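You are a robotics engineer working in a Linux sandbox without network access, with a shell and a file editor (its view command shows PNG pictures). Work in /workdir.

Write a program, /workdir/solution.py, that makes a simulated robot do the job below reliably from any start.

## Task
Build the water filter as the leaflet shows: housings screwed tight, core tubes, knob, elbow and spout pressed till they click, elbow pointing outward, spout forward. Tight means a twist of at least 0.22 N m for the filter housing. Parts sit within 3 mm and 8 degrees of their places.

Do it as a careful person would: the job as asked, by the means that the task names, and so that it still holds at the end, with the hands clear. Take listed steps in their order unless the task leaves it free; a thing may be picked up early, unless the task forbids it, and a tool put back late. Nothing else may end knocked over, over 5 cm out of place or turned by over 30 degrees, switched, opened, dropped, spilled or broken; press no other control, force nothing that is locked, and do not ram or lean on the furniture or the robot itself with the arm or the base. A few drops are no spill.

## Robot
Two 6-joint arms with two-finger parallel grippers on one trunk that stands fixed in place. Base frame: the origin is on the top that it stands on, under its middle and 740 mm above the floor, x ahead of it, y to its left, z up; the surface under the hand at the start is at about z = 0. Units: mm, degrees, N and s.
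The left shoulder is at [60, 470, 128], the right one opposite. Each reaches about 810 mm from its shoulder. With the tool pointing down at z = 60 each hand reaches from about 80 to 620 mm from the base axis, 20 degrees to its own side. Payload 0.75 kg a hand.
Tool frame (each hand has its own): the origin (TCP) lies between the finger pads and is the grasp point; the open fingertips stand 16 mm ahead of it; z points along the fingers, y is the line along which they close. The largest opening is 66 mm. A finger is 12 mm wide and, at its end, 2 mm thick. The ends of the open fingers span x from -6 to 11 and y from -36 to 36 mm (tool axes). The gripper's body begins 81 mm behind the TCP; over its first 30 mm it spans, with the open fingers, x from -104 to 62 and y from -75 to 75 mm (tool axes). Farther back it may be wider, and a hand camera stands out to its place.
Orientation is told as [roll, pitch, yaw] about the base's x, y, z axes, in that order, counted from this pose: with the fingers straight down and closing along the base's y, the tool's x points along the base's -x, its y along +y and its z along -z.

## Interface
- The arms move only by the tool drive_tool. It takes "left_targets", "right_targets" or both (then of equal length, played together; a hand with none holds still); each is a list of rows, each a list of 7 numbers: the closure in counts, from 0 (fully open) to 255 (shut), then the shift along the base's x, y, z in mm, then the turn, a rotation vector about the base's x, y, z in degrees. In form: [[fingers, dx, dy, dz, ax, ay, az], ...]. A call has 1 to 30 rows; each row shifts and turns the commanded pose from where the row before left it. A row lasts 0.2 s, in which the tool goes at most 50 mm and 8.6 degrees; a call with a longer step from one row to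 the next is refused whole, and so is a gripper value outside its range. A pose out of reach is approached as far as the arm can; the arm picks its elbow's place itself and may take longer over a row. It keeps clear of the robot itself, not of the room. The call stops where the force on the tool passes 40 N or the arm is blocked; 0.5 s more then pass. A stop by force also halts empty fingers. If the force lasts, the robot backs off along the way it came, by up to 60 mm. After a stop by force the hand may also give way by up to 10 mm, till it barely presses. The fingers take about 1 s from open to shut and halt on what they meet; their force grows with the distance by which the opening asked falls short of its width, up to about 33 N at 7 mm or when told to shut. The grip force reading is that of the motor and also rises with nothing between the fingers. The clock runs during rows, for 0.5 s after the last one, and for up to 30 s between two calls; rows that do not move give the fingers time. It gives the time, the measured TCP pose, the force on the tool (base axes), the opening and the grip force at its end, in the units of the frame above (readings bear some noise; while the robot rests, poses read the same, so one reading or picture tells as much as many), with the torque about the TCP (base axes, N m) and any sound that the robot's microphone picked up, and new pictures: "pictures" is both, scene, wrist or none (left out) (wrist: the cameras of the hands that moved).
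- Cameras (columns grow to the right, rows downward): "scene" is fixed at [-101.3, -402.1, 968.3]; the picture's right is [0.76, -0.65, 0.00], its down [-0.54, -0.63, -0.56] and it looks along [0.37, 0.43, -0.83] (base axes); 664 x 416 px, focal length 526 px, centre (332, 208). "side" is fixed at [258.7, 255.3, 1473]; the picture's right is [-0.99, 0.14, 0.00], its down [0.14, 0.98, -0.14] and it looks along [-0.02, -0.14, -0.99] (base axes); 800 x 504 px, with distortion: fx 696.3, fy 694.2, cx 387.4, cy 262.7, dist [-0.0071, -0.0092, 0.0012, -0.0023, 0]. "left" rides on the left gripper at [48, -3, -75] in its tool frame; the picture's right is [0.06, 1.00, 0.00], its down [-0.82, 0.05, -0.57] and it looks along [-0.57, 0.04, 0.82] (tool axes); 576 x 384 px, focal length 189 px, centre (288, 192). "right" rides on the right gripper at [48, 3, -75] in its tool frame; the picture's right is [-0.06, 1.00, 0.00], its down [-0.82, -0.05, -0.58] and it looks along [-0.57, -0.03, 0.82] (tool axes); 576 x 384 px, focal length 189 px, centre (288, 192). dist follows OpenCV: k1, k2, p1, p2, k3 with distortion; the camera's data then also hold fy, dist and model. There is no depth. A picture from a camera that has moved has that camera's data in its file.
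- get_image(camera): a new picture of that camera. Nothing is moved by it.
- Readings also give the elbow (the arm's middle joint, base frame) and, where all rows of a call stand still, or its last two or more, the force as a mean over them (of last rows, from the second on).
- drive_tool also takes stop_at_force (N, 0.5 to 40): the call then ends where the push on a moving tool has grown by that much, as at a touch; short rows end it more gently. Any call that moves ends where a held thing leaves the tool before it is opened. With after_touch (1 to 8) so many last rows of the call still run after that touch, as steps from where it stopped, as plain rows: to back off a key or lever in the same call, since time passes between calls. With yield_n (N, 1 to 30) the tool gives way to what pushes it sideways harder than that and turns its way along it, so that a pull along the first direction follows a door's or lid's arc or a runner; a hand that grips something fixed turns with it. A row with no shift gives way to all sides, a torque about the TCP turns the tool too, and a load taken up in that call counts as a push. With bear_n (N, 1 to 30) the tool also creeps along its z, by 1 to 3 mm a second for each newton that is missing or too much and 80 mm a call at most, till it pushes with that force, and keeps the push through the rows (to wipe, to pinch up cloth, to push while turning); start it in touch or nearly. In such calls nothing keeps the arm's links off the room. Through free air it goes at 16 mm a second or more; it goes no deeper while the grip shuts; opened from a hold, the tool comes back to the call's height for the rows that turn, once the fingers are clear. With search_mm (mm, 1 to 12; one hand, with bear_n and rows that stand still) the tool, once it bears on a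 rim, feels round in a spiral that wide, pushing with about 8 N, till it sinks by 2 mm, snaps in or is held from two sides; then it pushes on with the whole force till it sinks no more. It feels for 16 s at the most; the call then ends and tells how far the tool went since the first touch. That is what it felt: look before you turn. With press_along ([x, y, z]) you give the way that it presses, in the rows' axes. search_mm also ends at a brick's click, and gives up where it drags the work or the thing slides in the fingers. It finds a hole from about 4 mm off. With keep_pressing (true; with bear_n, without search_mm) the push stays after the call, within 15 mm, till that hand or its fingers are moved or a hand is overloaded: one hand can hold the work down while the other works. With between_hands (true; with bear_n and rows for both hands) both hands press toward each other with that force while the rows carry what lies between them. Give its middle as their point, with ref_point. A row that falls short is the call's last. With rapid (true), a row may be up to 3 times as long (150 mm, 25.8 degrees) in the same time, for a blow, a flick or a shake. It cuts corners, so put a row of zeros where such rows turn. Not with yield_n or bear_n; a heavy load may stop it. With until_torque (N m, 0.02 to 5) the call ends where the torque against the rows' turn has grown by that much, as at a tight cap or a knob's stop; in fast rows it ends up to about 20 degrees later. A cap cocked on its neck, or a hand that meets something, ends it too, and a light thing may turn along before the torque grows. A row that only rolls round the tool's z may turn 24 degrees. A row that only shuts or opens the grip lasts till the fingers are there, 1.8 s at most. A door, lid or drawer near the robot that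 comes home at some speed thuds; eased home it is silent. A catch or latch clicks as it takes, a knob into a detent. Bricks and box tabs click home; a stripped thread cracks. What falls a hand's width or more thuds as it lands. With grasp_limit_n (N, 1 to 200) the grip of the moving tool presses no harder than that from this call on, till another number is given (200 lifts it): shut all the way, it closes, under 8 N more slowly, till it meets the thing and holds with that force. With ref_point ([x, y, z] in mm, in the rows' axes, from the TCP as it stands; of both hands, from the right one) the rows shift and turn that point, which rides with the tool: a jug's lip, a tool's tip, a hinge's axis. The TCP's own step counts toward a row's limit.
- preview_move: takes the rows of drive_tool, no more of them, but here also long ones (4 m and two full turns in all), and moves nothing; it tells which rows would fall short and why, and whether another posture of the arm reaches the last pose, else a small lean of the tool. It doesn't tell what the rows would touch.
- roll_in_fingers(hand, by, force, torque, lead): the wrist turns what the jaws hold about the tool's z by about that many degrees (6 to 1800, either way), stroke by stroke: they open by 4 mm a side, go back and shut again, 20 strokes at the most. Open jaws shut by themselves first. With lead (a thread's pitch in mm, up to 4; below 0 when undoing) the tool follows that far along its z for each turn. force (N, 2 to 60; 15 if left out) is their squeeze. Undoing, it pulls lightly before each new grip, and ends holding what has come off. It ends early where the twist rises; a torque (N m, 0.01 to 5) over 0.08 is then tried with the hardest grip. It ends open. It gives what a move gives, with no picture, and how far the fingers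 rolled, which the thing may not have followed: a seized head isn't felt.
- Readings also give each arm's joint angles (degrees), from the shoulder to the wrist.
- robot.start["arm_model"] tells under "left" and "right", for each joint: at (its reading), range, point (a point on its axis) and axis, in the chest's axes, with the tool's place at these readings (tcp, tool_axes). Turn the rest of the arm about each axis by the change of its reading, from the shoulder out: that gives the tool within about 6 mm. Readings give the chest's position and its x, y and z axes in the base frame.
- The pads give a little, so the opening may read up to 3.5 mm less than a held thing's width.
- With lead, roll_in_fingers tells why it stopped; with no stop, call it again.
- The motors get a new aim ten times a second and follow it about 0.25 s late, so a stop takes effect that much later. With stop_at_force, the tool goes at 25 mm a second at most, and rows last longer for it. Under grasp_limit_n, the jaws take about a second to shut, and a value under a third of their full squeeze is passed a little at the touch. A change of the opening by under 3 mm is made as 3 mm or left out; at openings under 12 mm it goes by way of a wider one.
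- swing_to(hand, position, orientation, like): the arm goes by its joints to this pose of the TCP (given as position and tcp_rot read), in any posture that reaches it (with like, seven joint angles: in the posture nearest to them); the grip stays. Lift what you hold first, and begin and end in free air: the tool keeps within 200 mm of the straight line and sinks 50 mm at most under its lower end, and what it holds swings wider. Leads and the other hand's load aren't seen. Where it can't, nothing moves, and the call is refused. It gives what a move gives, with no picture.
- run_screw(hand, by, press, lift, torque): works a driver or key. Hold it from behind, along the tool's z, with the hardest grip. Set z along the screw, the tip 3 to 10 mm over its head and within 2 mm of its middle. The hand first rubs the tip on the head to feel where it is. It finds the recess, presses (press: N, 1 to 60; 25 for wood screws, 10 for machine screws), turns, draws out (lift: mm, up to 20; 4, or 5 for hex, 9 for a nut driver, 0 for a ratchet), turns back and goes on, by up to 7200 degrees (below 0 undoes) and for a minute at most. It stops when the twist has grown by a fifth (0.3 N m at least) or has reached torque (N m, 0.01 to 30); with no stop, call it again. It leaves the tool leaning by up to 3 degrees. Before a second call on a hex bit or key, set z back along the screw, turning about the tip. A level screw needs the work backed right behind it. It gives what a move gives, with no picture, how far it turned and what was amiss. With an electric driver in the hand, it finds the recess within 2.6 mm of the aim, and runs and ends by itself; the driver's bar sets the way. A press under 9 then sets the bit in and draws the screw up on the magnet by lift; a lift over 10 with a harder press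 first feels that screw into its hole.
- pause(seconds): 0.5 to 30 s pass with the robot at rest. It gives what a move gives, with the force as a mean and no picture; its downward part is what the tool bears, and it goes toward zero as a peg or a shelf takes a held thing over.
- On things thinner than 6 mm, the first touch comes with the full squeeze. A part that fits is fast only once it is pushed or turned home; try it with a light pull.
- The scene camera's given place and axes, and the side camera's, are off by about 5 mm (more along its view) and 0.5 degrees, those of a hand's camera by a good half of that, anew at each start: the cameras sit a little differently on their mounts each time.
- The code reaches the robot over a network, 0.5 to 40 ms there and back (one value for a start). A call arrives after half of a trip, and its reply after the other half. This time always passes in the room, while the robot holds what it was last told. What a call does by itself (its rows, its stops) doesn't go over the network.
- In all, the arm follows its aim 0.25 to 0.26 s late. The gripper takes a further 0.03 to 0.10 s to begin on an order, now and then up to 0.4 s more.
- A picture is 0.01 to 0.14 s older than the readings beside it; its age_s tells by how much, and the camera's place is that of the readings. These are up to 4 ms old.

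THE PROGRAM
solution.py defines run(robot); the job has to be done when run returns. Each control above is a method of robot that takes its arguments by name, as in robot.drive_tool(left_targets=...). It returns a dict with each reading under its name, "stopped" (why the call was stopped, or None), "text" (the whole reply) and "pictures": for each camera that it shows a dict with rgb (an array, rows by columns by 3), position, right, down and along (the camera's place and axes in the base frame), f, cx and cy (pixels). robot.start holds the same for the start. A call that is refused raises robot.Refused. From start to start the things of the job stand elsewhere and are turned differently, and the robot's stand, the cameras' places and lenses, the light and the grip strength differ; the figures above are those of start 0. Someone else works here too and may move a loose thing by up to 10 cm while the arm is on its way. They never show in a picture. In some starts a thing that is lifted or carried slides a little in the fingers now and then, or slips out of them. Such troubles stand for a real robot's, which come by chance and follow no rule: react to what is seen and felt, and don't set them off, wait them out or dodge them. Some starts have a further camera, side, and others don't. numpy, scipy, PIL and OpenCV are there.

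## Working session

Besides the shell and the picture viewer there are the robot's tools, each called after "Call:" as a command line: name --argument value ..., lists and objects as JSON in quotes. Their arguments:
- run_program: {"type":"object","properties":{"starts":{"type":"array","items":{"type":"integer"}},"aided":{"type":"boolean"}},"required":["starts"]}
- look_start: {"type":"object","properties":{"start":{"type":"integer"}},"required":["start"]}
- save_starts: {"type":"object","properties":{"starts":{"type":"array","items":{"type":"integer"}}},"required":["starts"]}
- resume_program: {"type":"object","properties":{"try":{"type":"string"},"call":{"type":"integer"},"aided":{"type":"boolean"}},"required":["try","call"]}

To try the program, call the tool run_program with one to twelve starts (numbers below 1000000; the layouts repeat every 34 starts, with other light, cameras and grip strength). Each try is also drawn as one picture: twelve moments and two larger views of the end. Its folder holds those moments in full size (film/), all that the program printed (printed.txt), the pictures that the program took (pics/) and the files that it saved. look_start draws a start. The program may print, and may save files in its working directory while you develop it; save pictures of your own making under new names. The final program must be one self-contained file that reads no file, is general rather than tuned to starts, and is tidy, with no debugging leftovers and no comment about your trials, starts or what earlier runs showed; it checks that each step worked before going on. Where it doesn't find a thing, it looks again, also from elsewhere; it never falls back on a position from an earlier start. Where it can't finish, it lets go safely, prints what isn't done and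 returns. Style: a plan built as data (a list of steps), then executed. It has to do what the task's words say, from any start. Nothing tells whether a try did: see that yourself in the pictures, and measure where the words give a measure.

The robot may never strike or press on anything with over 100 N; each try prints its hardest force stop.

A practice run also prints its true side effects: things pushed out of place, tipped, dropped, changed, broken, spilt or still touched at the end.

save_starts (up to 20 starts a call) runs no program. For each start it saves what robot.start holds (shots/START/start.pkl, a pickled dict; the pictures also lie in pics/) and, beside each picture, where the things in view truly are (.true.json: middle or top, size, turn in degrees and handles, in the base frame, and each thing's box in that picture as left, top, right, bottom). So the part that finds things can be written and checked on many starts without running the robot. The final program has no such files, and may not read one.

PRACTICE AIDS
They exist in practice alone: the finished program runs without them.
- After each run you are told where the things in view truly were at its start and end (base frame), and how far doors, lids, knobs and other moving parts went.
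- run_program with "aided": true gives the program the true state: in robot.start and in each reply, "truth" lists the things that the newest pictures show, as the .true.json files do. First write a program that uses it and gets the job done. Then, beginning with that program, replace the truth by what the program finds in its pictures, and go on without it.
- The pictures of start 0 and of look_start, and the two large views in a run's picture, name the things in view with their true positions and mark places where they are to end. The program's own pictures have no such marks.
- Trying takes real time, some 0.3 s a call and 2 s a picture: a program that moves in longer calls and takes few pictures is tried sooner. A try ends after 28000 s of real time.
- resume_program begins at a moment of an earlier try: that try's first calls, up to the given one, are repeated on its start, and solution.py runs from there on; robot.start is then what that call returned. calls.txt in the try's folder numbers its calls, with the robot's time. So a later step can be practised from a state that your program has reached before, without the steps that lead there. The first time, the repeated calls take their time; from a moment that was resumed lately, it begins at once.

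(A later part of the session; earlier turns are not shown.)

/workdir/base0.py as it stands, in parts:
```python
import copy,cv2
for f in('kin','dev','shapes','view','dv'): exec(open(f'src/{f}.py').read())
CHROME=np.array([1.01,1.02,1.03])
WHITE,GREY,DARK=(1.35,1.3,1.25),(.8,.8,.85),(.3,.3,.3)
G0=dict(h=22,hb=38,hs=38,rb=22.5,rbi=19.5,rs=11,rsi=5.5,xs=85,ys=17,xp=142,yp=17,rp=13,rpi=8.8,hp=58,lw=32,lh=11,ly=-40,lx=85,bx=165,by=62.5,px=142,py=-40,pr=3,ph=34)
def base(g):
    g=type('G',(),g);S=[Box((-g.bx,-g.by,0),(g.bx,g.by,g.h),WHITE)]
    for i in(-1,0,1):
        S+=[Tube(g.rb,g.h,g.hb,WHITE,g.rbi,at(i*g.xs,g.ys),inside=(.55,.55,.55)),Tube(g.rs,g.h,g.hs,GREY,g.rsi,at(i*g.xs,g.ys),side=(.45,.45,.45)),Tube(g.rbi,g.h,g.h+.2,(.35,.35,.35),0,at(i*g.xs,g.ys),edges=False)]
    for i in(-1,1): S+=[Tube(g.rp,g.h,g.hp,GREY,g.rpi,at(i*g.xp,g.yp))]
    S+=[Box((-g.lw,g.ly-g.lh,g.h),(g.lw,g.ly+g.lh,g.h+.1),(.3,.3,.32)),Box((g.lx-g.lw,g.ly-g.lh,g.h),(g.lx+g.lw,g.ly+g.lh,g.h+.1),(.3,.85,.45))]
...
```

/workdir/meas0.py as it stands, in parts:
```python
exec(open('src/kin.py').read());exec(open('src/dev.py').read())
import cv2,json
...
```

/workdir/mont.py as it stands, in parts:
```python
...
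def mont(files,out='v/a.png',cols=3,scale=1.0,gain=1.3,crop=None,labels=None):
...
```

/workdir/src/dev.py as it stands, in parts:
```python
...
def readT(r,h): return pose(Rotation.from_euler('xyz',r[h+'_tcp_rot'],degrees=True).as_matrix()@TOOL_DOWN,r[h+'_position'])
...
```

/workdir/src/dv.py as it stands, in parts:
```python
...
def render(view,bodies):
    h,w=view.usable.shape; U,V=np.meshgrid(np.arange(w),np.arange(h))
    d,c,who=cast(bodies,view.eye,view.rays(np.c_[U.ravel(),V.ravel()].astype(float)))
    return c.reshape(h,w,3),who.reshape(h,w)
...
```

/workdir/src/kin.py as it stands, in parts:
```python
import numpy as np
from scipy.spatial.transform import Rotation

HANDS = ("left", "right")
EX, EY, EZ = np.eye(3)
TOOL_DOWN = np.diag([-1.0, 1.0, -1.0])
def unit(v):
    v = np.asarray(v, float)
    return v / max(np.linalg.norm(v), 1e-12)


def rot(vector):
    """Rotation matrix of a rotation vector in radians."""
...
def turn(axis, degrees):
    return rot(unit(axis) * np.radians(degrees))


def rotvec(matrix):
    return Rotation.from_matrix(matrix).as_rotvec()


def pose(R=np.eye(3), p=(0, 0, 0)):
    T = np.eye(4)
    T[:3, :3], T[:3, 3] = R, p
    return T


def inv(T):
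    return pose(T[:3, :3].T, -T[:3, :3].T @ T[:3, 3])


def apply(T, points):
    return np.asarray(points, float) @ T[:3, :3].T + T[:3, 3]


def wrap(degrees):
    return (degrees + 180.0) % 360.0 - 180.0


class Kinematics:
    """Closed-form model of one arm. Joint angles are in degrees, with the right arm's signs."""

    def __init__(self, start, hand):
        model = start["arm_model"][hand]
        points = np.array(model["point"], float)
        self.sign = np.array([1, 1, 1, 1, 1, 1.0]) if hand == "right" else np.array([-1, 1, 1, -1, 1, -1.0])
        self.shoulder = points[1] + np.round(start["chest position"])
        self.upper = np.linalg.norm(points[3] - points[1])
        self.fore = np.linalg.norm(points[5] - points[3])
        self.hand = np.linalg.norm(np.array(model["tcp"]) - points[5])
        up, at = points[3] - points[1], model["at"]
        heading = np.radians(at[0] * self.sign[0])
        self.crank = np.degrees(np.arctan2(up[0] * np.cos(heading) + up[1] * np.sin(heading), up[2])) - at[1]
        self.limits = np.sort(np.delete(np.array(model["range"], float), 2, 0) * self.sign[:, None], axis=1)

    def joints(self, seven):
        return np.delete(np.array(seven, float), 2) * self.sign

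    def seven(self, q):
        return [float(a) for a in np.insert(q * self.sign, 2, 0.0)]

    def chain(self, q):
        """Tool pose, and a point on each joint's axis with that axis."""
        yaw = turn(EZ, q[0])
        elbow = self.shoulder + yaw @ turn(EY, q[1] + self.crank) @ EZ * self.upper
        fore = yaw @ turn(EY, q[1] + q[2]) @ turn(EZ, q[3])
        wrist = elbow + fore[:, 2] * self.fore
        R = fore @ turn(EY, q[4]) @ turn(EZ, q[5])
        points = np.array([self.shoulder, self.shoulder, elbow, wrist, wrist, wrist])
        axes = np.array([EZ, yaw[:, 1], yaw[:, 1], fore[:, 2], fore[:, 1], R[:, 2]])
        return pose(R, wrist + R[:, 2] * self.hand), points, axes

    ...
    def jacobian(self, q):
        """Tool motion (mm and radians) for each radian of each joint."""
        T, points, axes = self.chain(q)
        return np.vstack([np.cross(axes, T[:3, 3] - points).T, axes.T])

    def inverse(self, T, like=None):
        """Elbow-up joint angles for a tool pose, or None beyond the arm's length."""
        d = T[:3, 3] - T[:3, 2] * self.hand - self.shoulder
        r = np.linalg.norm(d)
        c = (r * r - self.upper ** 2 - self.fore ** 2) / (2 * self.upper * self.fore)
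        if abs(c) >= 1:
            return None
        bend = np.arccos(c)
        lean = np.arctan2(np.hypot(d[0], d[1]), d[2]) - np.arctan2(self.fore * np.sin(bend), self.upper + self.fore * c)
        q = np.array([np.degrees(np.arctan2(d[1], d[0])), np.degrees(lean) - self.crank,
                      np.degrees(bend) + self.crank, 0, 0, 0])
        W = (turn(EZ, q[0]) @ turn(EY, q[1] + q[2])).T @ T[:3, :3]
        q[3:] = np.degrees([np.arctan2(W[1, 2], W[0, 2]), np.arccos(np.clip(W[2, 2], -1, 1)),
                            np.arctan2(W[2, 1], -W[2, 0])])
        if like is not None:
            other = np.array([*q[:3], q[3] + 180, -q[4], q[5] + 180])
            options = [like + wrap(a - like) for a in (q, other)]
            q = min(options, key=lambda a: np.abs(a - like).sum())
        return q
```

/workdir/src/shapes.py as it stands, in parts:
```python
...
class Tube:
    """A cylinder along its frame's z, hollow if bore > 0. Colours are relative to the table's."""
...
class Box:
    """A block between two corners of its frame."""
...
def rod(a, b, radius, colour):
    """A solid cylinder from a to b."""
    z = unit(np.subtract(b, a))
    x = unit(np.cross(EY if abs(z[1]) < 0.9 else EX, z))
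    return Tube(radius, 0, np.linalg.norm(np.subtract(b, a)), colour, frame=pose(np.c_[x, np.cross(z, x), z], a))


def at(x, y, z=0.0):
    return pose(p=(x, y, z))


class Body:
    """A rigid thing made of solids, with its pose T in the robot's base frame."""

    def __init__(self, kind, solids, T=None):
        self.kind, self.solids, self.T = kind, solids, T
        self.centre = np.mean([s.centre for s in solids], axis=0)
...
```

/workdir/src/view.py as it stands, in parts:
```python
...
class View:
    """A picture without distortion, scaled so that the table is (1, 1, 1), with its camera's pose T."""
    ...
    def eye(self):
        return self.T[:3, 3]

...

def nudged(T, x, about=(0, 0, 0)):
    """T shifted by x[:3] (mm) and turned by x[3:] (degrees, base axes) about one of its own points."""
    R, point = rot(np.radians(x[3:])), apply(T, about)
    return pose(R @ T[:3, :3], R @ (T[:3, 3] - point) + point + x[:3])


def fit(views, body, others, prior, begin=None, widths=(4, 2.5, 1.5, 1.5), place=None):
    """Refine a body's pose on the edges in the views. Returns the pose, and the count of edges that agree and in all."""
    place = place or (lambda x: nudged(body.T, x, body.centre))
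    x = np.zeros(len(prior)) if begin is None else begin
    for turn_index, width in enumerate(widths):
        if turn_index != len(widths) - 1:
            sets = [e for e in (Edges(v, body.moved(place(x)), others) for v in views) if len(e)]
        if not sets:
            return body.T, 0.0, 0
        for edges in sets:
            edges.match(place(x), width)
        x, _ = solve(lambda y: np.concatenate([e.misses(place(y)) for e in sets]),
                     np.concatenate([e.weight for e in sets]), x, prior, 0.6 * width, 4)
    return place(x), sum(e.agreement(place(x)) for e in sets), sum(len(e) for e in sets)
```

Call:
run_program --starts '[0,9,24]'

```text
start 0: the program ran to its end; ended at 113 s after 126 calls; force stops 2, the hardest at 43 N; side effects: none; picture: runs/008_start0/film.png
truly, at the start (base frame, mm): filter base middle [308.0, 10.0, 29.0], turned -90.0 degrees; seal ring middle [205.0, 358.0, 19.0], turned -80.0 degrees; white cartridge middle [268.0, -252.0, 35.0], turned 70.0 degrees; top disc middle [431.0, -78.0, 8.0], turned -8.0 degrees; seal ring middle [298.0, 375.0, 19.0], turned -80.0 degrees; black cartridge middle [478.0, -140.0, 35.0], turned 0.0 degrees; top disc middle [150.0, -1.0, 8.0], turned 37.0 degrees; seal ring middle [392.0, 391.0, 19.0], turned -80.0 degrees; green cartridge middle [189.0, -149.0, 35.0], turned 152.0 degrees; top disc middle [440.0, 6.0, 8.0], turned 3.0 degrees; inlet strainer middle [451.0, -393.0, 9.0], turned -61.0 degrees; check valve middle [485.0, -49.0, 9.0], turned 33.0 degrees; core tube middle [205.0, 269.0, 62.0], turned -80.0 degrees; filter housing middle [71.0, -149.0, 28.0], turned -92.0 degrees; core tube middle [260.0, 279.0, 62.0], turned -80.0 degrees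; filter housing middle [376.0, -306.0, 28.0], turned -26.0 degrees
truly, at the end (base frame, mm): filter base middle [308.0, 10.0, 29.0], turned -90.0 degrees; seal ring middle [205.0, 358.0, 19.0], turned -80.0 degrees; white cartridge middle [268.0, -252.0, 35.0], turned 70.0 degrees; top disc middle [431.0, -78.0, 8.0], turned -8.0 degrees; seal ring middle [298.0, 375.0, 19.0], turned -80.0 degrees; black cartridge middle [478.0, -140.0, 35.0], turned 0.0 degrees; top disc middle [150.0, -1.0, 8.0], turned 37.0 degrees; seal ring middle [392.0, 391.0, 19.0], turned -80.0 degrees; green cartridge middle [189.0, -149.0, 35.0], turned 152.0 degrees; top disc middle [440.0, 6.0, 8.0], turned 3.0 degrees; inlet strainer middle [451.0, -393.0, 9.0], turned -61.0 degrees; check valve middle [485.0, -49.0, 9.0], turned 33.0 degrees; core tube middle [205.0, 269.0, 62.0], turned -80.0 degrees; filter housing middle [71.0, -149.0, 28.0], turned -92.0 degrees; core tube middle [260.0, 279.0, 62.0], turned -80.0 degrees; filter housing middle [376.0, -306.0, 28.0], turned -26.0 degrees
0, 0.0, -1.1]
right_contact_force: [4.4, 0.6, 3.3]
right_wrist_torque: [-0.35, 0.19, -0.02]
right_width: 65.6
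right_gripper_force: 0.0
right_joint angles: [53.4, 42.9, 0.0, 24.3, -1.3, 114.4, 53.9]
right_elbow: [208.1, -270.8, 307.0]
left joints allow a turn about the tool's z of: [150.0, -190.0]
chest position: [0.1, -0.0, 128.0]
chest axes: [[1.0, 0.0, 0.0], [0.0, 1.0, 0.0], [0.0, 0.0, 1.0]]
stops so far: 1, the hardest at 43 N
stopped in row 12 (left hand): the force on the tool passed its limit at 43 N (the readings are from after the stop) (hand on the other arm); the commanded pose is now the measured one
!! t: 30.0
left_position: [343.1, 87.0, 172.8]
left_tcp_rot: [4.4, -10.7, -74.3]
left_contact_force: [3.6, -3.9, -0.6]
left_wrist_torque: [-0.25, -0.08, -0.01]
left_width: 66.0
left_gripper_force: 0.1
left_joint angles: [53.7, 15.6, 0.0, 80.6, -0.4, 72.3, -20.1]
left_elbow: [141.9, 358.9, 401.1]
left hand out of reach, approached as far as the arm can: row 5 (row 5: the arm would meet the other arm; short by 27.0 mm and 6.0 degrees)
right_position: [379.1, -64.8, 245.7]
right_tcp_rot: [0.1, -1.9, -2.0]
right_contact_force: [6.9, 7.6, 7.7]
right_wrist_torque: [-0.32, 0.17, -0.05]
right_width: 66.0
right_gripper_force: 0.0
right_joint angles: [52.4, 40.8, 0.0, 23.7, -1.6, 114.4, 53.7]
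right_elbow: [206.8, -278.9, 315.9]
left joints allow a turn about the tool's z of: [150.0, -190.0]
chest position: [0.1, -0.0, 128.0]
chest axes: [[1.0, 0.0, 0.0], [0.0, 1.0, 0.0], [0.0, 0.0, 1.0]]
stops so far: 2, the hardest at 43 N
stopped in row 5 (left hand): the force on the tool passed its limit at 40 N (the readings are from after the stop) (hand on the other arm); the commanded pose is now the measured one
t: 58.5
left_position: [394.2, 614.8, 210.3]
left_tcp_rot: [-2.4, 22.7, 12.2]
left_contact_force: [-12.1, -5.8, -5.3]
left_wrist_torque: [0.13, -0.25, -0.04]
left_width: 66.0
left_gripper_force: 0.2
left_joint angles: [-22.6, 16.3, 0.0, 74.6, -1.7, 111.9, -10.2]
left_elbow: [191.0, 524.0, 398.9]
right_position: [382.7, -469.5, 221.3]
right_tcp_rot: [-0.2, 1.8, -0.1]
right_contact_force: [13.9, 1.6, 5.1]
right_wrist_torque: [-0.1, 0.34, -0.03]
right_width: 66.0
right_gripper_force: 0.0
right_joint angles: [0.2, -5.7, 0.0, 97.9, -0.2, 89.7, 0.2]
right_elbow: [89.0, -470.1, 432.0]
chest position: [0.1, -0.0, 128.0]
chest axes: [[1.0, -0.0001, 0.0], [0.0001, 1.0, 0.0], [0.0, 0.0, 1.0]]
stops so far: 2, the hardest at 43 N
[382.2, -469.8, 221.1] [-0.1, 1.9, -0.1]

start 9: the program ran to its end; ended at 110 s after 126 calls; force stops 2, the hardest at 40 N; side effects: none; picture: runs/008_start9/film.png
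truly, at the start (base frame, mm): filter base middle [250.0, 48.0, 29.0], turned -92.0 degrees; seal ring middle [228.0, 382.0, 19.0], turned -90.0 degrees; white cartridge middle [374.0, -119.0, 35.0], turned -31.0 degrees; top disc middle [407.0, 208.0, 8.0], turned 13.0 degrees; seal ring middle [323.0, 382.0, 19.0], turned -90.0 degrees; black cartridge middle [75.0, -72.0, 35.0], turned 133.0 degrees; top disc middle [367.0, 97.0, 8.0], turned -100.0 degrees; seal ring middle [418.0, 382.0, 19.0], turned -90.0 degrees; green cartridge middle [337.0, -199.0, 35.0], turned -87.0 degrees; top disc middle [387.0, 2.0, 8.0], turned -167.0 degrees; inlet strainer middle [124.0, 4.0, 9.0], turned -19.0 degrees; check valve middle [422.0, 60.0, 9.0], turned 0.0 degrees; core tube middle [213.0, 295.0, 62.0], turned -90.0 degrees; filter housing middle [107.0, -314.0, 28.0], turned -167.0 degrees; core tube middle [268.0, 295.0, 62.0], turned -90.0 degrees; filter housing middle [251.0, -291.0, 28.0], turned -115.0 degrees
truly, at the end (base frame, mm): filter base middle [250.0, 48.0, 29.0], turned -92.0 degrees; seal ring middle [228.0, 382.0, 19.0], turned -90.0 degrees; white cartridge middle [374.0, -119.0, 35.0], turned -31.0 degrees; top disc middle [407.0, 208.0, 8.0], turned 13.0 degrees; seal ring middle [323.0, 382.0, 19.0], turned -90.0 degrees; black cartridge middle [75.0, -72.0, 35.0], turned 133.0 degrees; top disc middle [367.0, 97.0, 8.0], turned -100.0 degrees; seal ring middle [418.0, 382.0, 19.0], turned -90.0 degrees; green cartridge middle [337.0, -199.0, 35.0], turned -87.0 degrees; top disc middle [387.0, 2.0, 8.0], turned -167.0 degrees; inlet strainer middle [124.0, 4.0, 9.0], turned -19.0 degrees; check valve middle [422.0, 60.0, 9.0], turned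 0.0 degrees; core tube middle [213.0, 295.0, 62.0], turned -90.0 degrees; filter housing middle [107.0, -314.0, 28.0], turned -167.0 degrees; core tube middle [268.0, 295.0, 62.0], turned -90.0 degrees; filter housing middle [251.0, -291.0, 28.0], turned -115.0 degrees
int angles: [57.7, 19.9, 0.0, 75.0, -0.5, 87.0, -21.4]
left_elbow: [144.1, 336.1, 390.1]
right_position: [356.2, -93.9, 221.6]
right_tcp_rot: [-1.9, -0.3, 0.5]
right_contact_force: [4.1, 4.9, 3.7]
right_wrist_torque: [-0.25, 0.13, 0.02]
right_width: 65.9
right_gripper_force: 0.0
right_joint angles: [52.4, 26.7, 0.0, 53.4, -1.4, 101.3, 51.6]
right_elbow: [175.0, -321.0, 369.1]
left joints allow a turn about the tool's z of: [150.0, -190.0]
chest position: [0.2, 0.1, 128.0]
chest axes: [[1.0, 0.0, 0.0], [0.0, 1.0, 0.0], [0.0, 0.0, 1.0]]
stops so far: 1, the hardest at 40 N
stopped in row 12 (left hand): the force on the tool passed its limit at 40 N (the readings are from after the stop) (hand on the other arm); the commanded pose is now the measured one
!! t: 29.4
left_position: [329.5, 63.8, 175.3]
left_tcp_rot: [4.3, -9.6, -78.8]
left_contact_force: [5.8, -9.5, 2.2]
left_wrist_torque: [-0.32, -0.03, 0.05]
left_width: 65.9
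left_gripper_force: 0.0
left_joint angles: [56.6, 18.5, 0.0, 75.6, -0.4, 75.4, -21.8]
left_elbow: [144.0, 343.1, 394.0]
right_position: [364.6, -105.7, 238.3]
right_tcp_rot: [-0.8, -1.9, -1.0]
right_contact_force: [-0.3, -3.3, 1.3]
right_wrist_torque: [0.02, -0.04, 0.04]
right_width: 65.9
right_gripper_force: 0.1
right_joint angles: [50.9, 24.7, 0.0, 53.3, -2.0, 101.5, 51.5]
right_elbow: [173.0, -330.9, 375.9]
left joints allow a turn about the tool's z of: [150.0, -190.0]
chest position: [0.2, 0.1, 128.0]
chest axes: [[1.0, 0.0, 0.0], [0.0, 1.0, 0.0], [0.0, 0.0, 1.0]]
stops so far: 2, the hardest at 40 N
stopped in row 4 (left hand): the force on the tool passed its limit at 40 N (the readings are from after the stop) (hand on the other arm); the commanded pose is now the measured one
t: 57.0
left_position: [376.4, 594.3, 216.3]
left_tcp_rot: [-5.0, 24.0, 7.4]
left_contact_force: [-12.2, -4.9, -4.9]
left_wrist_torque: [0.1, -0.14, -0.05]
left_width: 65.9
left_gripper_force: 0.0
left_joint angles: [-21.1, 12.4, 0.0, 79.5, -0.7, 112.5, -12.8]
left_elbow: [174.8, 514.0, 408.0]
right_position: [382.9, -469.0, 221.4]
right_tcp_rot: [-0.2, 1.8, 0.0]
right_contact_force: [12.8, 0.1, 6.3]
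right_wrist_torque: [-0.07, 0.25, -0.02]
right_width: 65.9
right_gripper_force: 0.1
right_joint angles: [0.3, -5.7, 0.0, 97.9, -0.2, 89.6, 0.3]
right_elbow: [89.2, -469.9, 432.0]
chest position: [0.2, 0.1, 128.0]
chest axes: [[1.0, -0.0001, 0.0], [0.0001, 1.0, 0.0], [0.0, 0.0, 1.0]]
stops so far: 2, the hardest at 40 N
[382.3, -469.4, 221.2] [-0.1, 1.8, -0.1]

start 24: the program ran to its end; ended at 107 s after 126 calls; force stops 0; side effects: none; picture: runs/008_start24/film.png
truly, at the start (base frame, mm): filter base middle [172.0, 112.0, 29.0], turned -90.0 degrees; seal ring middle [227.0, 446.0, 19.0], turned -90.0 degrees; white cartridge middle [396.0, -31.0, 35.0], turned -23.0 degrees; top disc middle [374.0, 264.0, 8.0], turned 119.0 degrees; seal ring middle [322.0, 446.0, 19.0], turned -90.0 degrees; black cartridge middle [409.0, -154.0, 35.0], turned -53.0 degrees; top disc middle [306.0, -21.0, 8.0], turned 38.0 degrees; seal ring middle [417.0, 445.0, 19.0], turned -90.0 degrees; green cartridge middle [425.0, 40.0, 35.0], turned -45.0 degrees; top disc middle [447.0, 176.0, 8.0], turned 8.0 degrees; inlet strainer middle [89.0, -86.0, 9.0], turned 16.0 degrees; check valve middle [256.0, -86.0, 9.0], turned 65.0 degrees; core tube middle [211.0, 360.0, 62.0], turned -90.0 degrees; filter housing middle [102.0, -218.0, 28.0], turned -20.0 degrees; core tube middle [266.0, 359.0, 62.0], turned -90.0 degrees; filter housing middle [296.0, -161.0, 28.0], turned -178.0 degrees
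truly, at the end (base frame, mm): filter base middle [172.0, 112.0, 29.0], turned -90.0 degrees; seal ring middle [227.0, 446.0, 19.0], turned -90.0 degrees; white cartridge middle [396.0, -31.0, 35.0], turned -23.0 degrees; top disc middle [374.0, 264.0, 8.0], turned 119.0 degrees; seal ring middle [322.0, 446.0, 19.0], turned -90.0 degrees; black cartridge middle [409.0, -154.0, 35.0], turned -53.0 degrees; top disc middle [306.0, -21.0, 8.0], turned 38.0 degrees; seal ring middle [417.0, 445.0, 19.0], turned -90.0 degrees; green cartridge middle [425.0, 40.0, 35.0], turned -45.0 degrees; top disc middle [447.0, 176.0, 8.0], turned 8.0 degrees; inlet strainer middle [89.0, -86.0, 9.0], turned 16.0 degrees; check valve middle [256.0, -86.0, 9.0], turned 65.0 degrees; core tube middle [211.0, 360.0, 62.0], turned -90.0 degrees; filter housing middle [102.0, -218.0, 28.0], turned -20.0 degrees; core tube middle [266.0, 359.0, 62.0], turned -90.0 degrees; filter housing middle [296.0, -161.0, 28.0], turned -178.0 degrees
t: 1.1
left_position: [378.9, 471.1, 231.0]
left_tcp_rot: [0.1, -0.1, 0.0]
left_contact_force: [0.5, 1.5, 4.3]
left_wrist_torque: [0.05, 0.26, -0.01]
left_width: 66.0
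left_gripper_force: 0.1
left_joint angles: [-0.1, -7.8, 0.0, 98.2, -0.1, 89.5, -0.1]
left_elbow: [78.0, 470.0, 433.1]
right_position: [396.1, -470.2, 204.7]
right_tcp_rot: [-0.1, 0.5, -0.1]
right_contact_force: [-4.4, -0.8, -1.9]
right_wrist_torque: [0.06, -0.28, 0.03]
right_width: 66.0
right_gripper_force: 0.0
right_joint angles: [0.1, -3.9, 0.0, 99.1, -0.1, 85.4, 0.1]
right_elbow: [99.1, -470.0, 431.0]
chest position: [0.1, 0.1, 128.1]
chest axes: [[1.0, 0.0, 0.0], [0.0, 1.0, 0.0], [0.0, 0.0, 1.0]]
[379.0, 470.7, 229.7] [0.1, 0.1, 0.0]
t: 55.1
left_position: [379.0, 468.8, 225.6]
left_tcp_rot: [0.1, 0.4, -0.7]
left_contact_force: [-11.1, -0.6, -6.7]
left_wrist_torque: [0.01, -0.29, -0.07]
left_width: 66.0
left_gripper_force: 0.1
left_joint angles: [0.3, -7.4, 0.0, 98.9, -0.1, 89.0, -0.4]
left_elbow: [80.1, 470.1, 433.0]
right_position: [381.7, -469.6, 215.5]
right_tcp_rot: [-0.1, 2.1, -0.1]
right_contact_force: [3.4, -0.6, -6.9]
right_wrist_torque: [0.01, -0.39, 0.01]
right_width: 66.0
right_gripper_force: 0.0
right_joint angles: [0.1, -5.7, 0.0, 99.0, -0.1, 88.8, 0.2]
right_elbow: [89.9, -470.0, 432.1]
chest position: [0.1, 0.1, 128.1]
chest axes: [[1.0, 0.0, 0.0], [0.0, 1.0, 0.0], [0.0, 0.0, 1.0]]
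[381.7, -469.6, 216.3] [-0.1, 2.0, -0.1]
```

```bash
cd /workdir; cat > m15.py <<'E'
exec(open('base0.py').read().split("if __name__")[0])
for s,h in((24,'left'),(24,'right'),(0,'right'),(9,'right')):
    L=pickle.load(open(f'runs/008_start{s}/log.pkl','rb'))
    K=Kinematics(L[0][2],h);E=[];Q=[];F=[];Js=[]
    for n,k,r,_ in L[1:]:
        if k.get('cmd') and k['cmd'][0]==h:
            q=K.inverse(readT(r,h));qc=K.inverse(k['cmd'][1]);J=K.jacobian(q)
            E.append(qc-q);Q.append(q);F.append(np.r_[r[h+'_contact_force'],r[h+'_wrist_torque']]);Js.append(J)
    E,Q,F=map(np.array,(E,Q,F))
    print(s,h)
    if h=='right' and s==24: print(np.c_[Q,E,F][:45])
    for i in range(4):
        e=E[15*i:15*i+15];up=e[[2,3,4,5,14]].copy();dn=e[[9,10,11,12]].copy()
        print(Q[15*i].round(),'centre',(up.mean(0)+dn.mean(0))/2,'half',abs(up.mean(0)-dn.mean(0))/2,'sd',(up.std(0)+dn.std(0))/2)
    A=np.vstack([(np.linalg.inv((J*np.r_[[1e-3]*3,1,1,1][:,None]).T)@np.c_[np.diag(np.radians(e)),np.eye(6)])[:3] for J,e in zip(Js,E)])
    c=np.linalg.lstsq(A,F[:,:3].ravel(),rcond=None)[0];print('K',c,np.std(A@c-F[:,:3].ravel()))
E
python3 m15.py
```

```text
24 left
[-12.  -6. 102.  -0.  84.  24.] centre [ 0.03 -0.89 -0.31  0.01 -0.04  0.09] half [0.14 0.9  0.47 0.25 0.2  0.2 ] sd [0.07 0.1  0.09 0.12 0.08 0.09]
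[-61.  22.  72.  -0.  87.  25.] centre [ 0.05 -1.46 -0.07  0.04 -0.27 -0.01] half [0.14 1.08 0.39 0.18 0.24 0.23] sd [0.03 0.18 0.11 0.12 0.1  0.13]
[-63.  25.  68.   0.  53.  25.] centre [ 0.06 -1.4  -0.32 -0.06 -0.23  0.1 ] half [0.16 1.16 0.39 0.08 0.12 0.34] sd [0.05 0.16 0.22 0.09 0.14 0.1 ]
[-37. -21. 122.  -0.  81.  23.] centre [ 0.14 -0.6  -0.22  0.08 -0.12  0.09] half [0.15 0.77 0.45 0.2  0.19 0.26] sd [0.07 0.1  0.12 0.09 0.1  0.1 ]
K [ -48.33 -149.    -88.39    7.47  115.7    -1.71   -9.68    5.99    8.17    3.57    8.2     9.75] 2.985894961700148
24 right
[[ 12.12  -5.64 102.    -0.05  83.77  25.33   0.22  -0.08  -0.01   0.05  -0.04   0.01   0.5   -0.4    3.5   -0.08   0.15  -0.03]
 [ 12.44  -5.49 102.44   0.48  83.82  25.49   0.2   -1.23   0.16   0.02   0.4    0.35   9.4    1.5    3.7   -0.06  -0.35   0.01]
 [ 12.7   -5.5  102.84   0.52  83.96  25.84   0.09  -1.72   0.05   0.23   0.51   0.25  12.3    1.5    1.9    0.03  -0.38   0.01]
 [ 13.08  -5.91 103.3    0.63  84.09  26.5   -0.14  -1.81  -0.1    0.37   0.63  -0.17  14.5    3.5    2.4   -0.01  -0.3    0.06]
 [ 13.07  -6.24 103.48   0.72  84.19  26.39  -0.04  -1.78  -0.1    0.43   0.68   0.1   14.9    2.2    2.5    0.02  -0.41  -0.01]
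 [ 13.12  -6.57 103.55   1.3   84.73  26.49  -0.    -1.75   0.01  -0.     0.3    0.15  13.1    3.8    1.7   -0.01  -0.39  -0.01]
 [ 12.62  -6.56 103.45   0.71  84.55  26.04   0.02  -0.16  -0.85  -0.21  -0.33  -0.2   -9.9   -1.5   -5.2   -0.01   0.41  -0.05]
 [ 12.26  -5.89 102.96   0.16  83.97  25.23   0.08   0.17  -0.97  -0.16  -0.24   0.1  -11.9   -3.3   -5.     0.03   0.28   0.  ]
 [ 12.11  -4.67 102.07  -0.44  83.8   25.16  -0.07  -0.05  -0.67  -0.06  -0.57  -0.32 -12.2   -1.5   -4.6   -0.01   0.38  -0.02]
 [ 12.02  -4.24 101.9   -0.66  83.31  24.69  -0.13   0.02  -0.8   -0.09  -0.33  -0.1  -12.6   -1.2   -4.7   -0.03   0.42  -0.07]
 [ 11.82  -3.74 101.6   -0.67  83.1   24.5   -0.08   0.02  -0.81  -0.33  -0.37  -0.16 -13.3   -2.5   -4.6    0.01   0.4   -0.02]
 [ 11.58  -3.4  101.31  -0.9   83.04  24.19   0.07  -0.02  -0.7   -0.25  -0.46  -0.   -11.6   -2.    -3.6    0.01   0.3   -0.01]
 [ 11.55  -3.11 101.09  -1.12  82.95  24.2    0.01  -0.01  -0.66  -0.18  -0.52  -0.16 -13.2   -1.9   -5.1   -0.01   0.32  -0.05]
 [ 12.2   -3.88 101.84  -0.08  83.52  25.2    0.14  -1.84   0.16   0.08   0.21   0.14  14.5    2.4    2.4    0.01  -0.42   0.05]
 [ 13.06  -6.46 103.3    1.03  84.99  26.36   0.06  -1.86   0.25   0.27   0.04   0.28  14.5    4.     1.9   -0.02  -0.4    0.03]
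 [ 61.64  21.5   72.87  -0.07  86.66  24.94   0.14   0.06  -1.48   0.07   0.39  -0.16  -8.8  -15.5   -4.7   -0.01   0.09  -0.04]
 [ 62.03  21.49  72.74   0.1   87.38  25.32   0.05  -0.93  -0.75   0.4    0.17  -0.04  -5.8  -10.5   -6.1    0.29  -0.25   0.05]
 [ 62.06  21.48  72.72   0.46  87.46  25.33   0.17  -1.42  -0.43   0.29   0.34   0.2    1.4    2.1   -0.7    0.29  -0.2    0.04]
 [ 62.31  21.45  72.77   0.55  87.62  25.57   0.07  -1.89  -0.18   0.45   0.43   0.21   7.5   13.6    1.6    0.25  -0.27   0.03]
 [ 62.4   21.41  72.91   0.82  87.83  25.65   0.07  -2.15  -0.15   0.33   0.37   0.28   9.4   15.9    1.     0.32  -0.26   0.03]
 [ 62.4   21.4   72.96   1.23  88.38  26.03   0.16  -2.43  -0.01   0.07  -0.03   0.05   7.4   13.    -0.2    0.33  -0.26   0.06]
 [ 62.14  21.36  72.6    0.54  88.1   25.41  -0.06  -0.8   -0.62  -0.04  -0.55  -0.13  -6.1   -9.2   -3.2   -0.32   0.26  -0.01]
 [ 61.87  21.76  72.08   0.02  87.36  25.27  -0.09  -0.2   -0.7   -0.02  -0.31  -0.48  -9.2  -15.6   -4.8   -0.3    0.25  -0.02]
 [ 61.56  22.75  71.47  -0.36  86.93  24.47  -0.08  -0.19  -0.69  -0.14  -0.38  -0.19  -9.3  -15.7   -3.9   -0.31   0.24  -0.01]
 [ 61.25  23.21  71.23  -0.31  86.58  24.17   0.08  -0.15  -0.74  -0.44  -0.28  -0.14  -9.8  -16.5   -4.4   -0.3    0.24  -0.02]
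 [ 61.14  23.56  71.12  -0.72  86.18  23.69   0.04   0.01  -0.93  -0.28  -0.13   0.09 -10.2  -16.    -5.    -0.22   0.18   0.  ]
 [ 61.03  24.16  70.54  -0.9   86.23  23.59   0.06  -0.3   -0.54  -0.25  -0.33   0.04 -10.   -17.3   -6.     0.13   0.04  -0.01]
 [ 60.94  24.48  70.31  -0.86  86.24  23.5    0.06  -0.31  -0.49  -0.44  -0.49  -0.02 -10.1  -16.4   -4.6    0.04   0.09  -0.03]
 [ 61.6   24.48  70.55  -0.26  87.3   24.6    0.18  -2.91   0.84   0.26  -0.25   0.19  10.1   19.2    2.6    0.29  -0.27   0.06]
 [ 62.29  21.49  72.67   1.08  88.32  25.63   0.28  -2.53   0.28   0.22   0.03   0.45  10.3   17.1    2.5    0.33  -0.27   0.02]
 [ 62.75  24.94  68.36   0.16  53.23  25.05   0.25  -0.01  -1.11  -0.16  -0.4   -0.05  -6.5  -14.6   -3.8   -0.4    0.08  -0.02]
 [ 63.02  24.97  68.34   0.44  53.31  25.36   0.29  -1.04  -0.48   0.05   0.01   0.15  -1.2   -3.8   -2.5    0.28  -0.25   0.03]
 [ 63.16  24.94  68.36   0.7   53.8   25.57   0.3   -1.51  -0.2    0.05  -0.23   0.19   0.8   -1.2   -3.2    0.22  -0.27   0.01]
 [ 63.27  24.92  68.45   0.94  53.89  25.69   0.34  -1.99   0.     0.06  -0.07   0.31   7.4   12.6    1.9    0.28  -0.29   0.02]
 [ 63.48  24.93  68.49   0.89  54.22  26.     0.22  -2.3    0.14   0.25  -0.25   0.15   9.6   18.2    2.4    0.    -0.1    0.01]
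 [ 63.46  24.89  68.8    1.64  54.46  25.95   0.33  -2.57   0.02  -0.34  -0.34   0.36   7.8   16.2   -0.1    0.1   -0.06   0.  ]
 [ 63.22  24.79  68.68   0.8   54.09  25.7    0.08  -0.87  -0.83  -0.31  -0.77  -0.19  -7.1  -11.6   -4.9   -0.31   0.27  -0.04]
 [ 62.84  25.06  68.08   0.69  53.34  24.58   0.17  -0.14  -0.83  -0.7   -0.52   0.42  -8.6  -17.6   -3.9   -0.33   0.27   0.  ]
 [ 62.66  26.07  67.57  -0.11  52.67  24.42   0.04  -0.14  -0.91  -0.39  -0.35   0.08  -8.8  -16.9   -2.3   -0.3    0.29  -0.04]
 [ 62.58  26.73  66.94  -0.43  52.7   24.35  -0.03  -0.3   -0.59  -0.33  -0.63  -0.1  -10.5  -18.2   -4.9   -0.16   0.16  -0.04]
 [ 62.42  27.12  66.99  -0.69  52.34  24.19  -0.01  -0.19  -0.94  -0.31  -0.52  -0.18  -9.9  -18.4   -4.3   -0.29   0.23  -0.07]
 [ 62.27  27.41  66.69  -0.99  51.64  24.05   0.04  -0.18  -0.82  -0.17   0.03  -0.19  -2.1   -3.     2.    -0.32   0.27  -0.02]
 [ 62.28  27.59  66.63  -1.2   51.51  24.08  -0.05  -0.06  -0.94  -0.1    0.01  -0.38  -5.6  -10.9   -2.    -0.09   0.13  -0.05]
 [ 62.6   27.61  67.21   0.21  52.7   24.32   0.41  -2.68   0.04  -0.21   0.12   0.69  10.1   19.7    1.9    0.23  -0.28   0.04]
 [ 63.54  25.19  68.51   1.04  54.24  26.25   0.25  -2.86   0.3    0.25  -0.12   0.06  10.1   19.4    1.6    0.3   -0.29   0.  ]]
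[ 12.  -6. 102.  -0.  84.  25.] centre [-0.02 -0.89 -0.36  0.02  0.01  0.01] half [0.01 0.89 0.38 0.24 0.43 0.12] sd [0.08 0.03 0.1  0.12 0.16 0.11]
[62. 22. 73. -0. 87. 25.] centre [ 0.11 -1.13 -0.39 -0.04 -0.04  0.12] half [0.04 0.95 0.29 0.31 0.27 0.12] sd [0.04 0.27 0.2  0.11 0.16 0.11]
[63. 25. 68.  0. 53. 25.] centre [ 0.14 -1.22 -0.38 -0.09 -0.24  0.  ] half [0.15 1.03 0.44 0.14 0.04 0.21] sd [0.04 0.28 0.16 0.16 0.2  0.11]
[ 36. -21. 121.   0.  81.  26.] centre [ 0.31 -0.67 -0.03 -0.07 -0.27  0.28] half [0.01 0.84 0.6  0.23 0.2  0.  ] sd [0.1  0.14 0.09 0.1  0.07 0.16]
K [  10.05 -155.11 -100.69   38.58  118.94  -15.88   -2.47    8.73   10.77    1.15   11.01    2.53] 2.5746363028956836
0 right
[ 12.  -6. 102.   0.  83.  25.] centre [-0.07 -0.87 -0.48 -0.01  0.09 -0.1 ] half [0.1  0.77 0.36 0.18 0.25 0.23] sd [0.05 0.09 0.13 0.12 0.1  0.1 ]
[61. 22. 71.  0. 88. 25.] centre [ 0.08 -1.25 -0.19 -0.01 -0.18  0.02] half [0.09 1.15 0.67 0.2  0.02 0.22] sd [0.05 0.16 0.16 0.14 0.13 0.14]
[63. 25. 68. -0. 54. 25.] centre [ 0.06 -1.33 -0.19 -0.1  -0.46 -0.01] half [0.12 0.95 0.19 0.16 0.28 0.18] sd [0.09 0.21 0.25 0.16 0.33 0.23]
[ 36. -21. 121.   0.  81.  26.] centre [ 0.32 -0.76  0.03 -0.11 -0.23  0.26] half [0.06 0.84 0.57 0.18 0.22 0.15] sd [0.11 0.1  0.07 0.15 0.09 0.11]
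K [  -9.17 -174.58  -46.99    4.43  138.91   -2.64   -9.71    8.21   10.95    3.54   11.1     9.74] 2.892522434601867
9 right
[ 12.  -5. 102.  -0.  84.  25.] centre [ 0.04 -0.84 -0.33 -0.05 -0.06  0.07] half [0.03 0.85 0.5  0.23 0.17 0.14] sd [0.1  0.05 0.08 0.15 0.08 0.09]
[62. 21. 73.  0. 87. 25.] centre [ 0.04 -1.18 -0.4   0.04 -0.1  -0.04] half [0.07 0.87 0.33 0.14 0.13 0.13] sd [0.05 0.28 0.16 0.13 0.14 0.15]
[63. 25. 68.  0. 54. 25.] centre [ 0.13 -1.31 -0.32 -0.04 -0.22  0.01] half [0.14 1.08 0.34 0.1  0.16 0.2 ] sd [0.04 0.18 0.17 0.13 0.12 0.15]
[ 36. -21. 122.   0.  81.  26.] centre [ 0.37 -0.64 -0.07 -0.14 -0.22  0.36] half [0.09 0.55 0.32 0.21 0.27 0.1 ] sd [0.07 0.17 0.12 0.11 0.12 0.11]
K [  -2.23 -158.58 -110.38  -34.49  137.74  -21.03   -8.1     5.51    7.3     2.95    7.77    8.21] 2.6609363755611795
```

```bash
cd /workdir; cat > m15.py <<'E'
exec(open('base0.py').read().split("if __name__")[0])
for s,h in((24,'left'),(24,'right'),(0,'right'),(9,'right')):
    L=pickle.load(open(f'runs/008_start{s}/log.pkl','rb'))
    K=Kinematics(L[0][2],h);E=[];Q=[];F=[];Js=[];Q2=[];JW=[]
    for n,k,r,_ in L[1:]:
        if k.get('cmd') and k['cmd'][0]==h:
            q=K.inverse(readT(r,h));qc=K.inverse(k['cmd'][1]);J=K.jacobian(q);Q2.append(K.joints(r[h+'_joint angles']))
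            T,P,Ax=K.chain(q);JW.append(np.cross(Ax[:3],P[3]-P[:3])/1000)
            E.append(qc-q);Q.append(q);F.append(np.r_[r[h+'_contact_force'],r[h+'_wrist_torque']]);Js.append(J)
    E,Q,F,Q2=map(np.array,(E,Q,F,Q2))
    print(s,h,'IK-joint',(Q-Q2).mean(0),(Q-Q2).std(0))
    E2=E+Q-Q2
    tau=np.array([np.r_[jw@f[:3],J[3:,3:].T@f[3:]] for jw,f,J in zip(JW,F,Js)])
    if h=='right' and s==24: print(np.c_[Q2,E2,tau][:30]);print(r[h+'_joint angles'],r[h+'_position'])
    o=[]
    for j in range(6):
        A=np.c_[np.radians(E2[:,j]),np.kron(np.eye(4),np.ones((15,1))).tolist()+[[1,0,0,0]]];c=np.linalg.lstsq(A,tau[:,j],rcond=None)[0];o.append('%.0f(%.2f)'%(c[0],np.std(A@c-tau[:,j])))
    print(*o)
E
python3 m15.py; cat runs/007_start24/pics/005_left.json
```

```text
24 left IK-joint [-0.01 -0.01  0.01 -0.01 -0.03 -0.05] [0.04 0.04 0.05 0.04 0.05 0.05]
-72(0.26) -142(0.38) -141(0.59) -19(0.05) -48(0.18) -8(0.03)
24 right IK-joint [ 0.01 -0.02  0.04 -0.02 -0.07  0.04] [0.04 0.04 0.05 0.05 0.05 0.05]
[[ 12.1   -5.6  101.9    0.    83.8   25.2    0.24  -0.12   0.09   0.    -0.07   0.14  -0.16  -1.04  -1.06  -0.04   0.16   0.03]
 [ 12.5   -5.5  102.4    0.5   83.9   25.5    0.14  -1.22   0.19   0.     0.33   0.34  -0.18   1.33  -1.45  -0.13  -0.33  -0.01]
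 [ 12.7   -5.5  102.8    0.5   84.1   25.8    0.09  -1.72   0.09   0.25   0.38   0.29  -0.41   2.66  -1.04  -0.06  -0.38  -0.01]
 [ 13.    -5.9  103.2    0.7   84.2   26.4   -0.06  -1.82  -0.01   0.3    0.53  -0.06   0.04   3.19  -1.29  -0.08  -0.29  -0.06]
 [ 13.1   -6.3  103.5    0.7   84.3   26.4   -0.07  -1.72  -0.13   0.45   0.58   0.09  -0.4    3.2   -1.31  -0.07  -0.4    0.01]
 [ 13.1   -6.6  103.6    1.3   84.7   26.4    0.02  -1.72  -0.05   0.     0.33   0.24   0.23   3.11  -1.    -0.1   -0.38   0.  ]
 [ 12.6   -6.6  103.5    0.7   84.5   26.     0.04  -0.12  -0.91  -0.2   -0.27  -0.16   0.23  -1.01   1.91   0.09   0.4    0.05]
 [ 12.2   -5.9  102.9    0.2   84.    25.2    0.14   0.18  -0.91  -0.2   -0.27   0.14  -0.23  -1.67   1.94   0.09   0.27  -0.  ]
 [ 12.1   -4.6  102.1   -0.4   83.8   25.1   -0.06  -0.12  -0.71  -0.1   -0.57  -0.26   0.36  -1.72   1.84   0.07   0.37   0.02]
 [ 12.    -4.3  101.9   -0.6   83.3   24.6   -0.11   0.08  -0.81  -0.15  -0.32  -0.01   0.48  -1.74   1.9    0.07   0.42   0.06]
 [ 11.8   -3.7  101.6   -0.6   83.1   24.4   -0.06  -0.02  -0.81  -0.4   -0.37  -0.06   0.09  -2.     1.92   0.09   0.39   0.01]
 [ 11.6   -3.4  101.3   -0.9   83.1   24.2    0.05  -0.02  -0.69  -0.25  -0.52  -0.01   0.13  -1.86   1.56   0.07   0.29   0.  ]
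 [ 11.6   -3.   101.    -1.1   83.1   24.2   -0.04  -0.12  -0.57  -0.2   -0.67  -0.16   0.27  -1.74   2.07   0.06   0.32   0.04]
 [ 12.2   -3.8  101.7   -0.1   83.6   25.2    0.14  -1.92   0.29   0.1    0.13   0.14  -0.24   3.04  -1.32  -0.09  -0.41  -0.05]
 [ 13.1   -6.4  103.2    1.    85.1   26.4    0.02  -1.92   0.35   0.3   -0.07   0.24   0.2    3.43  -1.1   -0.11  -0.38  -0.03]
 [ 61.6   21.5   72.9    0.    86.7   24.9    0.18   0.07  -1.52   0.     0.35  -0.12   0.18  -2.     1.81   0.08   0.05   0.04]
 [ 62.    21.5   72.7    0.2   87.5   25.3    0.08  -0.93  -0.72   0.3    0.05  -0.02   0.09   0.01   2.09  -0.09  -0.37  -0.05]
 [ 62.    21.5   72.7    0.5   87.5   25.3    0.23  -1.43  -0.42   0.25   0.3    0.23  -0.12   0.92   0.15  -0.04  -0.35  -0.04]
 [ 62.3   21.5   72.7    0.6   87.7   25.6    0.08  -1.93  -0.12   0.4    0.35   0.18  -0.15   2.91  -0.82  -0.12  -0.35  -0.03]
 [ 62.4   21.5   72.8    0.9   87.9   25.6    0.07  -2.23  -0.04   0.25   0.3    0.33  -0.45   3.87  -0.72  -0.08  -0.4   -0.03]
 [ 62.4   21.4   72.9    1.2   88.5   26.     0.16  -2.43   0.04   0.1   -0.15   0.08  -0.25   3.6   -0.28  -0.08  -0.41  -0.07]
 [ 62.1   21.4   72.5    0.6   88.2   25.4   -0.02  -0.83  -0.52  -0.1   -0.65  -0.12   0.51  -1.12   1.19   0.08   0.4    0.01]
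 [ 61.9   21.8   72.     0.1   87.5   25.2   -0.12  -0.23  -0.62  -0.1   -0.45  -0.42   0.35  -2.04   1.8    0.08   0.38   0.02]
 [ 61.5   22.7   71.5   -0.3   86.9   24.4   -0.02  -0.13  -0.72  -0.2   -0.35  -0.12   0.33  -2.39   1.57   0.06   0.39   0.01]
 [ 61.2   23.2   71.2   -0.3   86.7   24.1    0.13  -0.13  -0.72  -0.45  -0.4   -0.07   0.31  -2.32   1.76   0.07   0.38   0.02]
 [ 61.1   23.6   71.    -0.7   86.3   23.6    0.08  -0.03  -0.82  -0.3   -0.25   0.18   0.57  -1.93   1.96   0.05   0.28  -0.  ]
 [ 61.    24.2   70.5   -0.8   86.3   23.6    0.09  -0.33  -0.5   -0.35  -0.4    0.03   0.18  -1.63   2.29   0.1   -0.09   0.01]
 [ 61.    24.5   70.3   -0.9   86.3   23.5    0.    -0.33  -0.48  -0.4   -0.55  -0.02   0.41  -2.1    1.86   0.1    0.01   0.03]
 [ 61.6   24.5   70.5   -0.2   87.4   24.5    0.18  -2.93   0.88   0.2   -0.35   0.28   0.12   3.58  -1.35  -0.1   -0.38  -0.05]
 [ 62.3   21.6   72.5    1.1   88.5   25.6    0.26  -2.63   0.44   0.2   -0.15   0.48  -0.54   3.53  -1.18  -0.09  -0.42  -0.02]]
[0.1, -7.8, 0.0, 99.1, 0.2, 89.4, 0.0] [375.7, -468.7, 226.9]
-62(0.27) -137(0.49) -138(0.62) -17(0.06) -47(0.24) -8(0.04)
0 right IK-joint [ 0.01 -0.02  0.02 -0.02 -0.05  0.06] [0.04 0.04 0.06 0.04 0.06 0.05]
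-76(0.29) -140(0.47) -107(0.88) -14(0.06) -37(0.25) -6(0.04)
9 right IK-joint [ 0.01  0.    0.02 -0.02 -0.06  0.06] [0.04 0.05 0.06 0.04 0.05 0.05]
-89(0.23) -138(0.51) -152(0.72) -17(0.05) -46(0.19) -7(0.03)
{"position": [170.9, 522.9, 102.4], "right": [-0.3815, 0.9234, -0.0421], "down": [0.3052, 0.1688, 0.9373], "along": [0.8725, 0.3447, -0.3462], "f": 188.6, "cx": 288.0, "cy": 192.0, "age_s": 0.109}
```

```bash
cd /workdir; mkdir -p old; cp -r src old/src0; python3 - <<'E'
s=open('src/kin.py').read()
s=s.replace('''import numpy as np
from scipy.spatial.transform import Rotation
''','''import copy
import itertools
from dataclasses import dataclass, field

import cv2
import numpy as np
from scipy.spatial.transform import Rotation

# ---------------------------------------------------------------- geometry (mm and degrees)
''')
s=s.replace('''def inv(T):''','''def at(x, y, z=0.0):
    return pose(p=(x, y, z))


def spun(degrees):
    return pose(turn(EZ, degrees))


def inv(T):''')
s=s.replace('''def wrap(degrees):
    return (degrees + 180.0) % 360.0 - 180.0
''','''def wrap(degrees):
    return (degrees + 180.0) % 360.0 - 180.0


def angle(a, b):
    return np.degrees(np.arccos(np.clip(unit(a) @ unit(b), -1, 1)))


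def heading(v):
    return np.degrees(np.arctan2(v[1], v[0]))


def nudged(T, x, about=(0, 0, 0)):
    """T shifted by x[:3] and turned by x[3:] (base axes) about one of its own points."""
    R, point = rot(np.radians(x[3:])), apply(T, about)
    return pose(R @ T[:3, :3], R @ (T[:3, 3] - point) + point + x[:3])


def difference(A, B, about=(0, 0, 0)):
    """The nudge that takes B to A."""
    return np.r_[apply(A, about) - apply(B, about), np.degrees(rotvec(A[:3, :3] @ B[:3, :3].T))]


def hand_pose(p, azimuth=0.0, tilt=0.0, spin=0.0):
    """A tool pose: fingers down, then leant by tilt so that they point toward the azimuth."""
    return pose(turn(EZ, azimuth) @ turn(EY, -tilt) @ TOOL_DOWN @ turn(EZ, spin), p)
''')
s=s.replace("        heading = np.radians(at[0] * self.sign[0])\n        self.crank = np.degrees(np.arctan2(up[0] * np.cos(heading) + up[1] * np.sin(heading), up[2])) - at[1]\n","        self.crank = np.degrees(np.arctan2(up @ turn(EZ, angles[0] * self.sign[0]) @ EX, up[2])) - angles[1]\n").replace('up, at = points[3]','up, angles = points[3]')
a=s.index("    def inverse(");b=s.index("    def joints(");c=s.index("    def chain(")
s=s[:b]+s[c:a]+'''    def inverse(self, T):
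        """Elbow-up joint angles for one or many tool poses; beyond the arm's length, those of a straight arm."""
        R = T[..., :3, :3]
        d = T[..., :3, 3] - R[..., 2] * self.hand - self.shoulder
        c = np.clip((np.sum(d * d, -1) - self.upper ** 2 - self.fore ** 2) / (2 * self.upper * self.fore), -1, 1)
        bend, yaw = np.arccos(c), np.arctan2(d[..., 1], d[..., 0])
        lean = np.arctan2(np.hypot(d[..., 0], d[..., 1]), d[..., 2])
        lean = lean - np.arctan2(self.fore * np.sin(bend), self.upper + self.fore * c)
        pitch = lean + bend
        z = np.stack([np.sin(pitch) * np.cos(yaw), np.sin(pitch) * np.sin(yaw), np.cos(pitch)], -1)
        y = np.stack([-np.sin(yaw), np.cos(yaw), 0 * yaw], -1)
        W = np.stack([np.cross(y, z), y, z], -2) @ R
        q = np.stack([yaw, lean, bend, np.arctan2(W[..., 1, 2], W[..., 0, 2]), np.arccos(np.clip(W[..., 2, 2], -1, 1)),
                      np.arctan2(W[..., 2, 1], -W[..., 2, 0])], -1)
        return np.degrees(q) + self.crank * np.array([0, -1, 1, 0, 0, 0])
'''
open('src/kin.py','w').write(s)
s=open('src/shapes.py').read()
s=s.replace('''def at(x, y, z=0.0):
    return pose(p=(x, y, z))


''','')
open('src/shapes.py','w').write(s)
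s=open('src/view.py').read()
a=s.index("def nudged(");b=s.index("def fit(")
open('src/view.py','w').write(s[:a]+s[b:])
E
cat > m16.py <<'E'
exec(open('base0.py').read().split("if __name__")[0])
d=pickle.load(open('shots/24/start.pkl','rb'))
for h in HANDS:
    K=Kinematics(d,h);print(K.limits.T,K.crank,K.inverse(readT(d,h)),d[h+'_joint angles'])
DK=(.25,.25,.27)
def armsolids(K,q):
    T,P,A=K.chain(q);s=K.shoulder;F=at(s[0],s[1]);Y=F@spun(q[0])
    knee=s+turn(EZ,q[0])@turn(EY,q[1])@EZ*300
    return [Tube(108,0,16,DK,0,F),Tube(58,16,82,DK,0,F),Box((-200,-45,0),(0,45,55),DK,F),Box((-30,-55,82),(30,55,150),DK,Y),rod(s,knee,22,DK),rod(knee,P[2],40,DK),rod(P[2],P[3],30,DK),Tube(42,-225,-111,DK,0,T),Box((-38,-75,-111),(38,75,-81),DK,T),Box((-104,-24,-135),(-30,24,-81),DK,T)]
I=[]
for s,c in((23,'scene'),(26,'scene'),(7,'scene'),(13,'scene'),(5,'scene'),(0,'side')):
    d=pickle.load(open(f'shots/{s}/start.pkl','rb'));p=d['pictures'][c];v=View(p,white=[np.percentile(p['rgb'],75)]*3)
    B=[Body('a',armsolids(Kinematics(d,h),Kinematics(d,h).inverse(readT(d,h))),np.eye(4)) for h in HANDS]
    B+=[Body('m',[Tube(50,0,35,DK),Box((-30,-30,35),(30,30,110),DK),rod((0,0,90),(-200,0,640),22,DK)],np.eye(4))]
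    if s in(23,26,13,5): B+=[Body('l',[Box((0,-215,-3),(330,215,0),(1.4,1.4,1.4),pose(turn(EY,-58)))],at(535,{23:5,26:50,13:0,5:0}[s],5))]
    col,who=render(v,B);im=np.clip(v.image[...,::-1]*150,0,255).astype('uint8').copy()
    e=cv2.morphologyEx((who+1).astype('uint8'),cv2.MORPH_GRADIENT,np.ones((2,2)))>0;im[e]=(0,255,255);I.append(im[:416,:664] if c=='scene' else im[40:456,100:764])
mont(I,'v/b.png',cols=2,gain=1)
E
python3 m16.py
```

```text
[[-175. -104.    2. -175. -105. -175.]
 [ 175.   70.  178.  175.  126.  175.]] 11.233477996173624 [  1.23 -12.45  87.1    0.11 105.75   1.16] [-1.3, -12.5, 0.0, 87.2, -0.1, 105.8, -1.3]
[[-175. -104.    2. -175. -105. -175.]
 [ 175.   70.  178.  175.  126.  175.]] 11.224812534187583 [ 0.02 -3.91 99.09 -0.1  85.32  0.13] [0.0, -3.9, 0.0, 99.1, -0.1, 85.4, 0.1]
```

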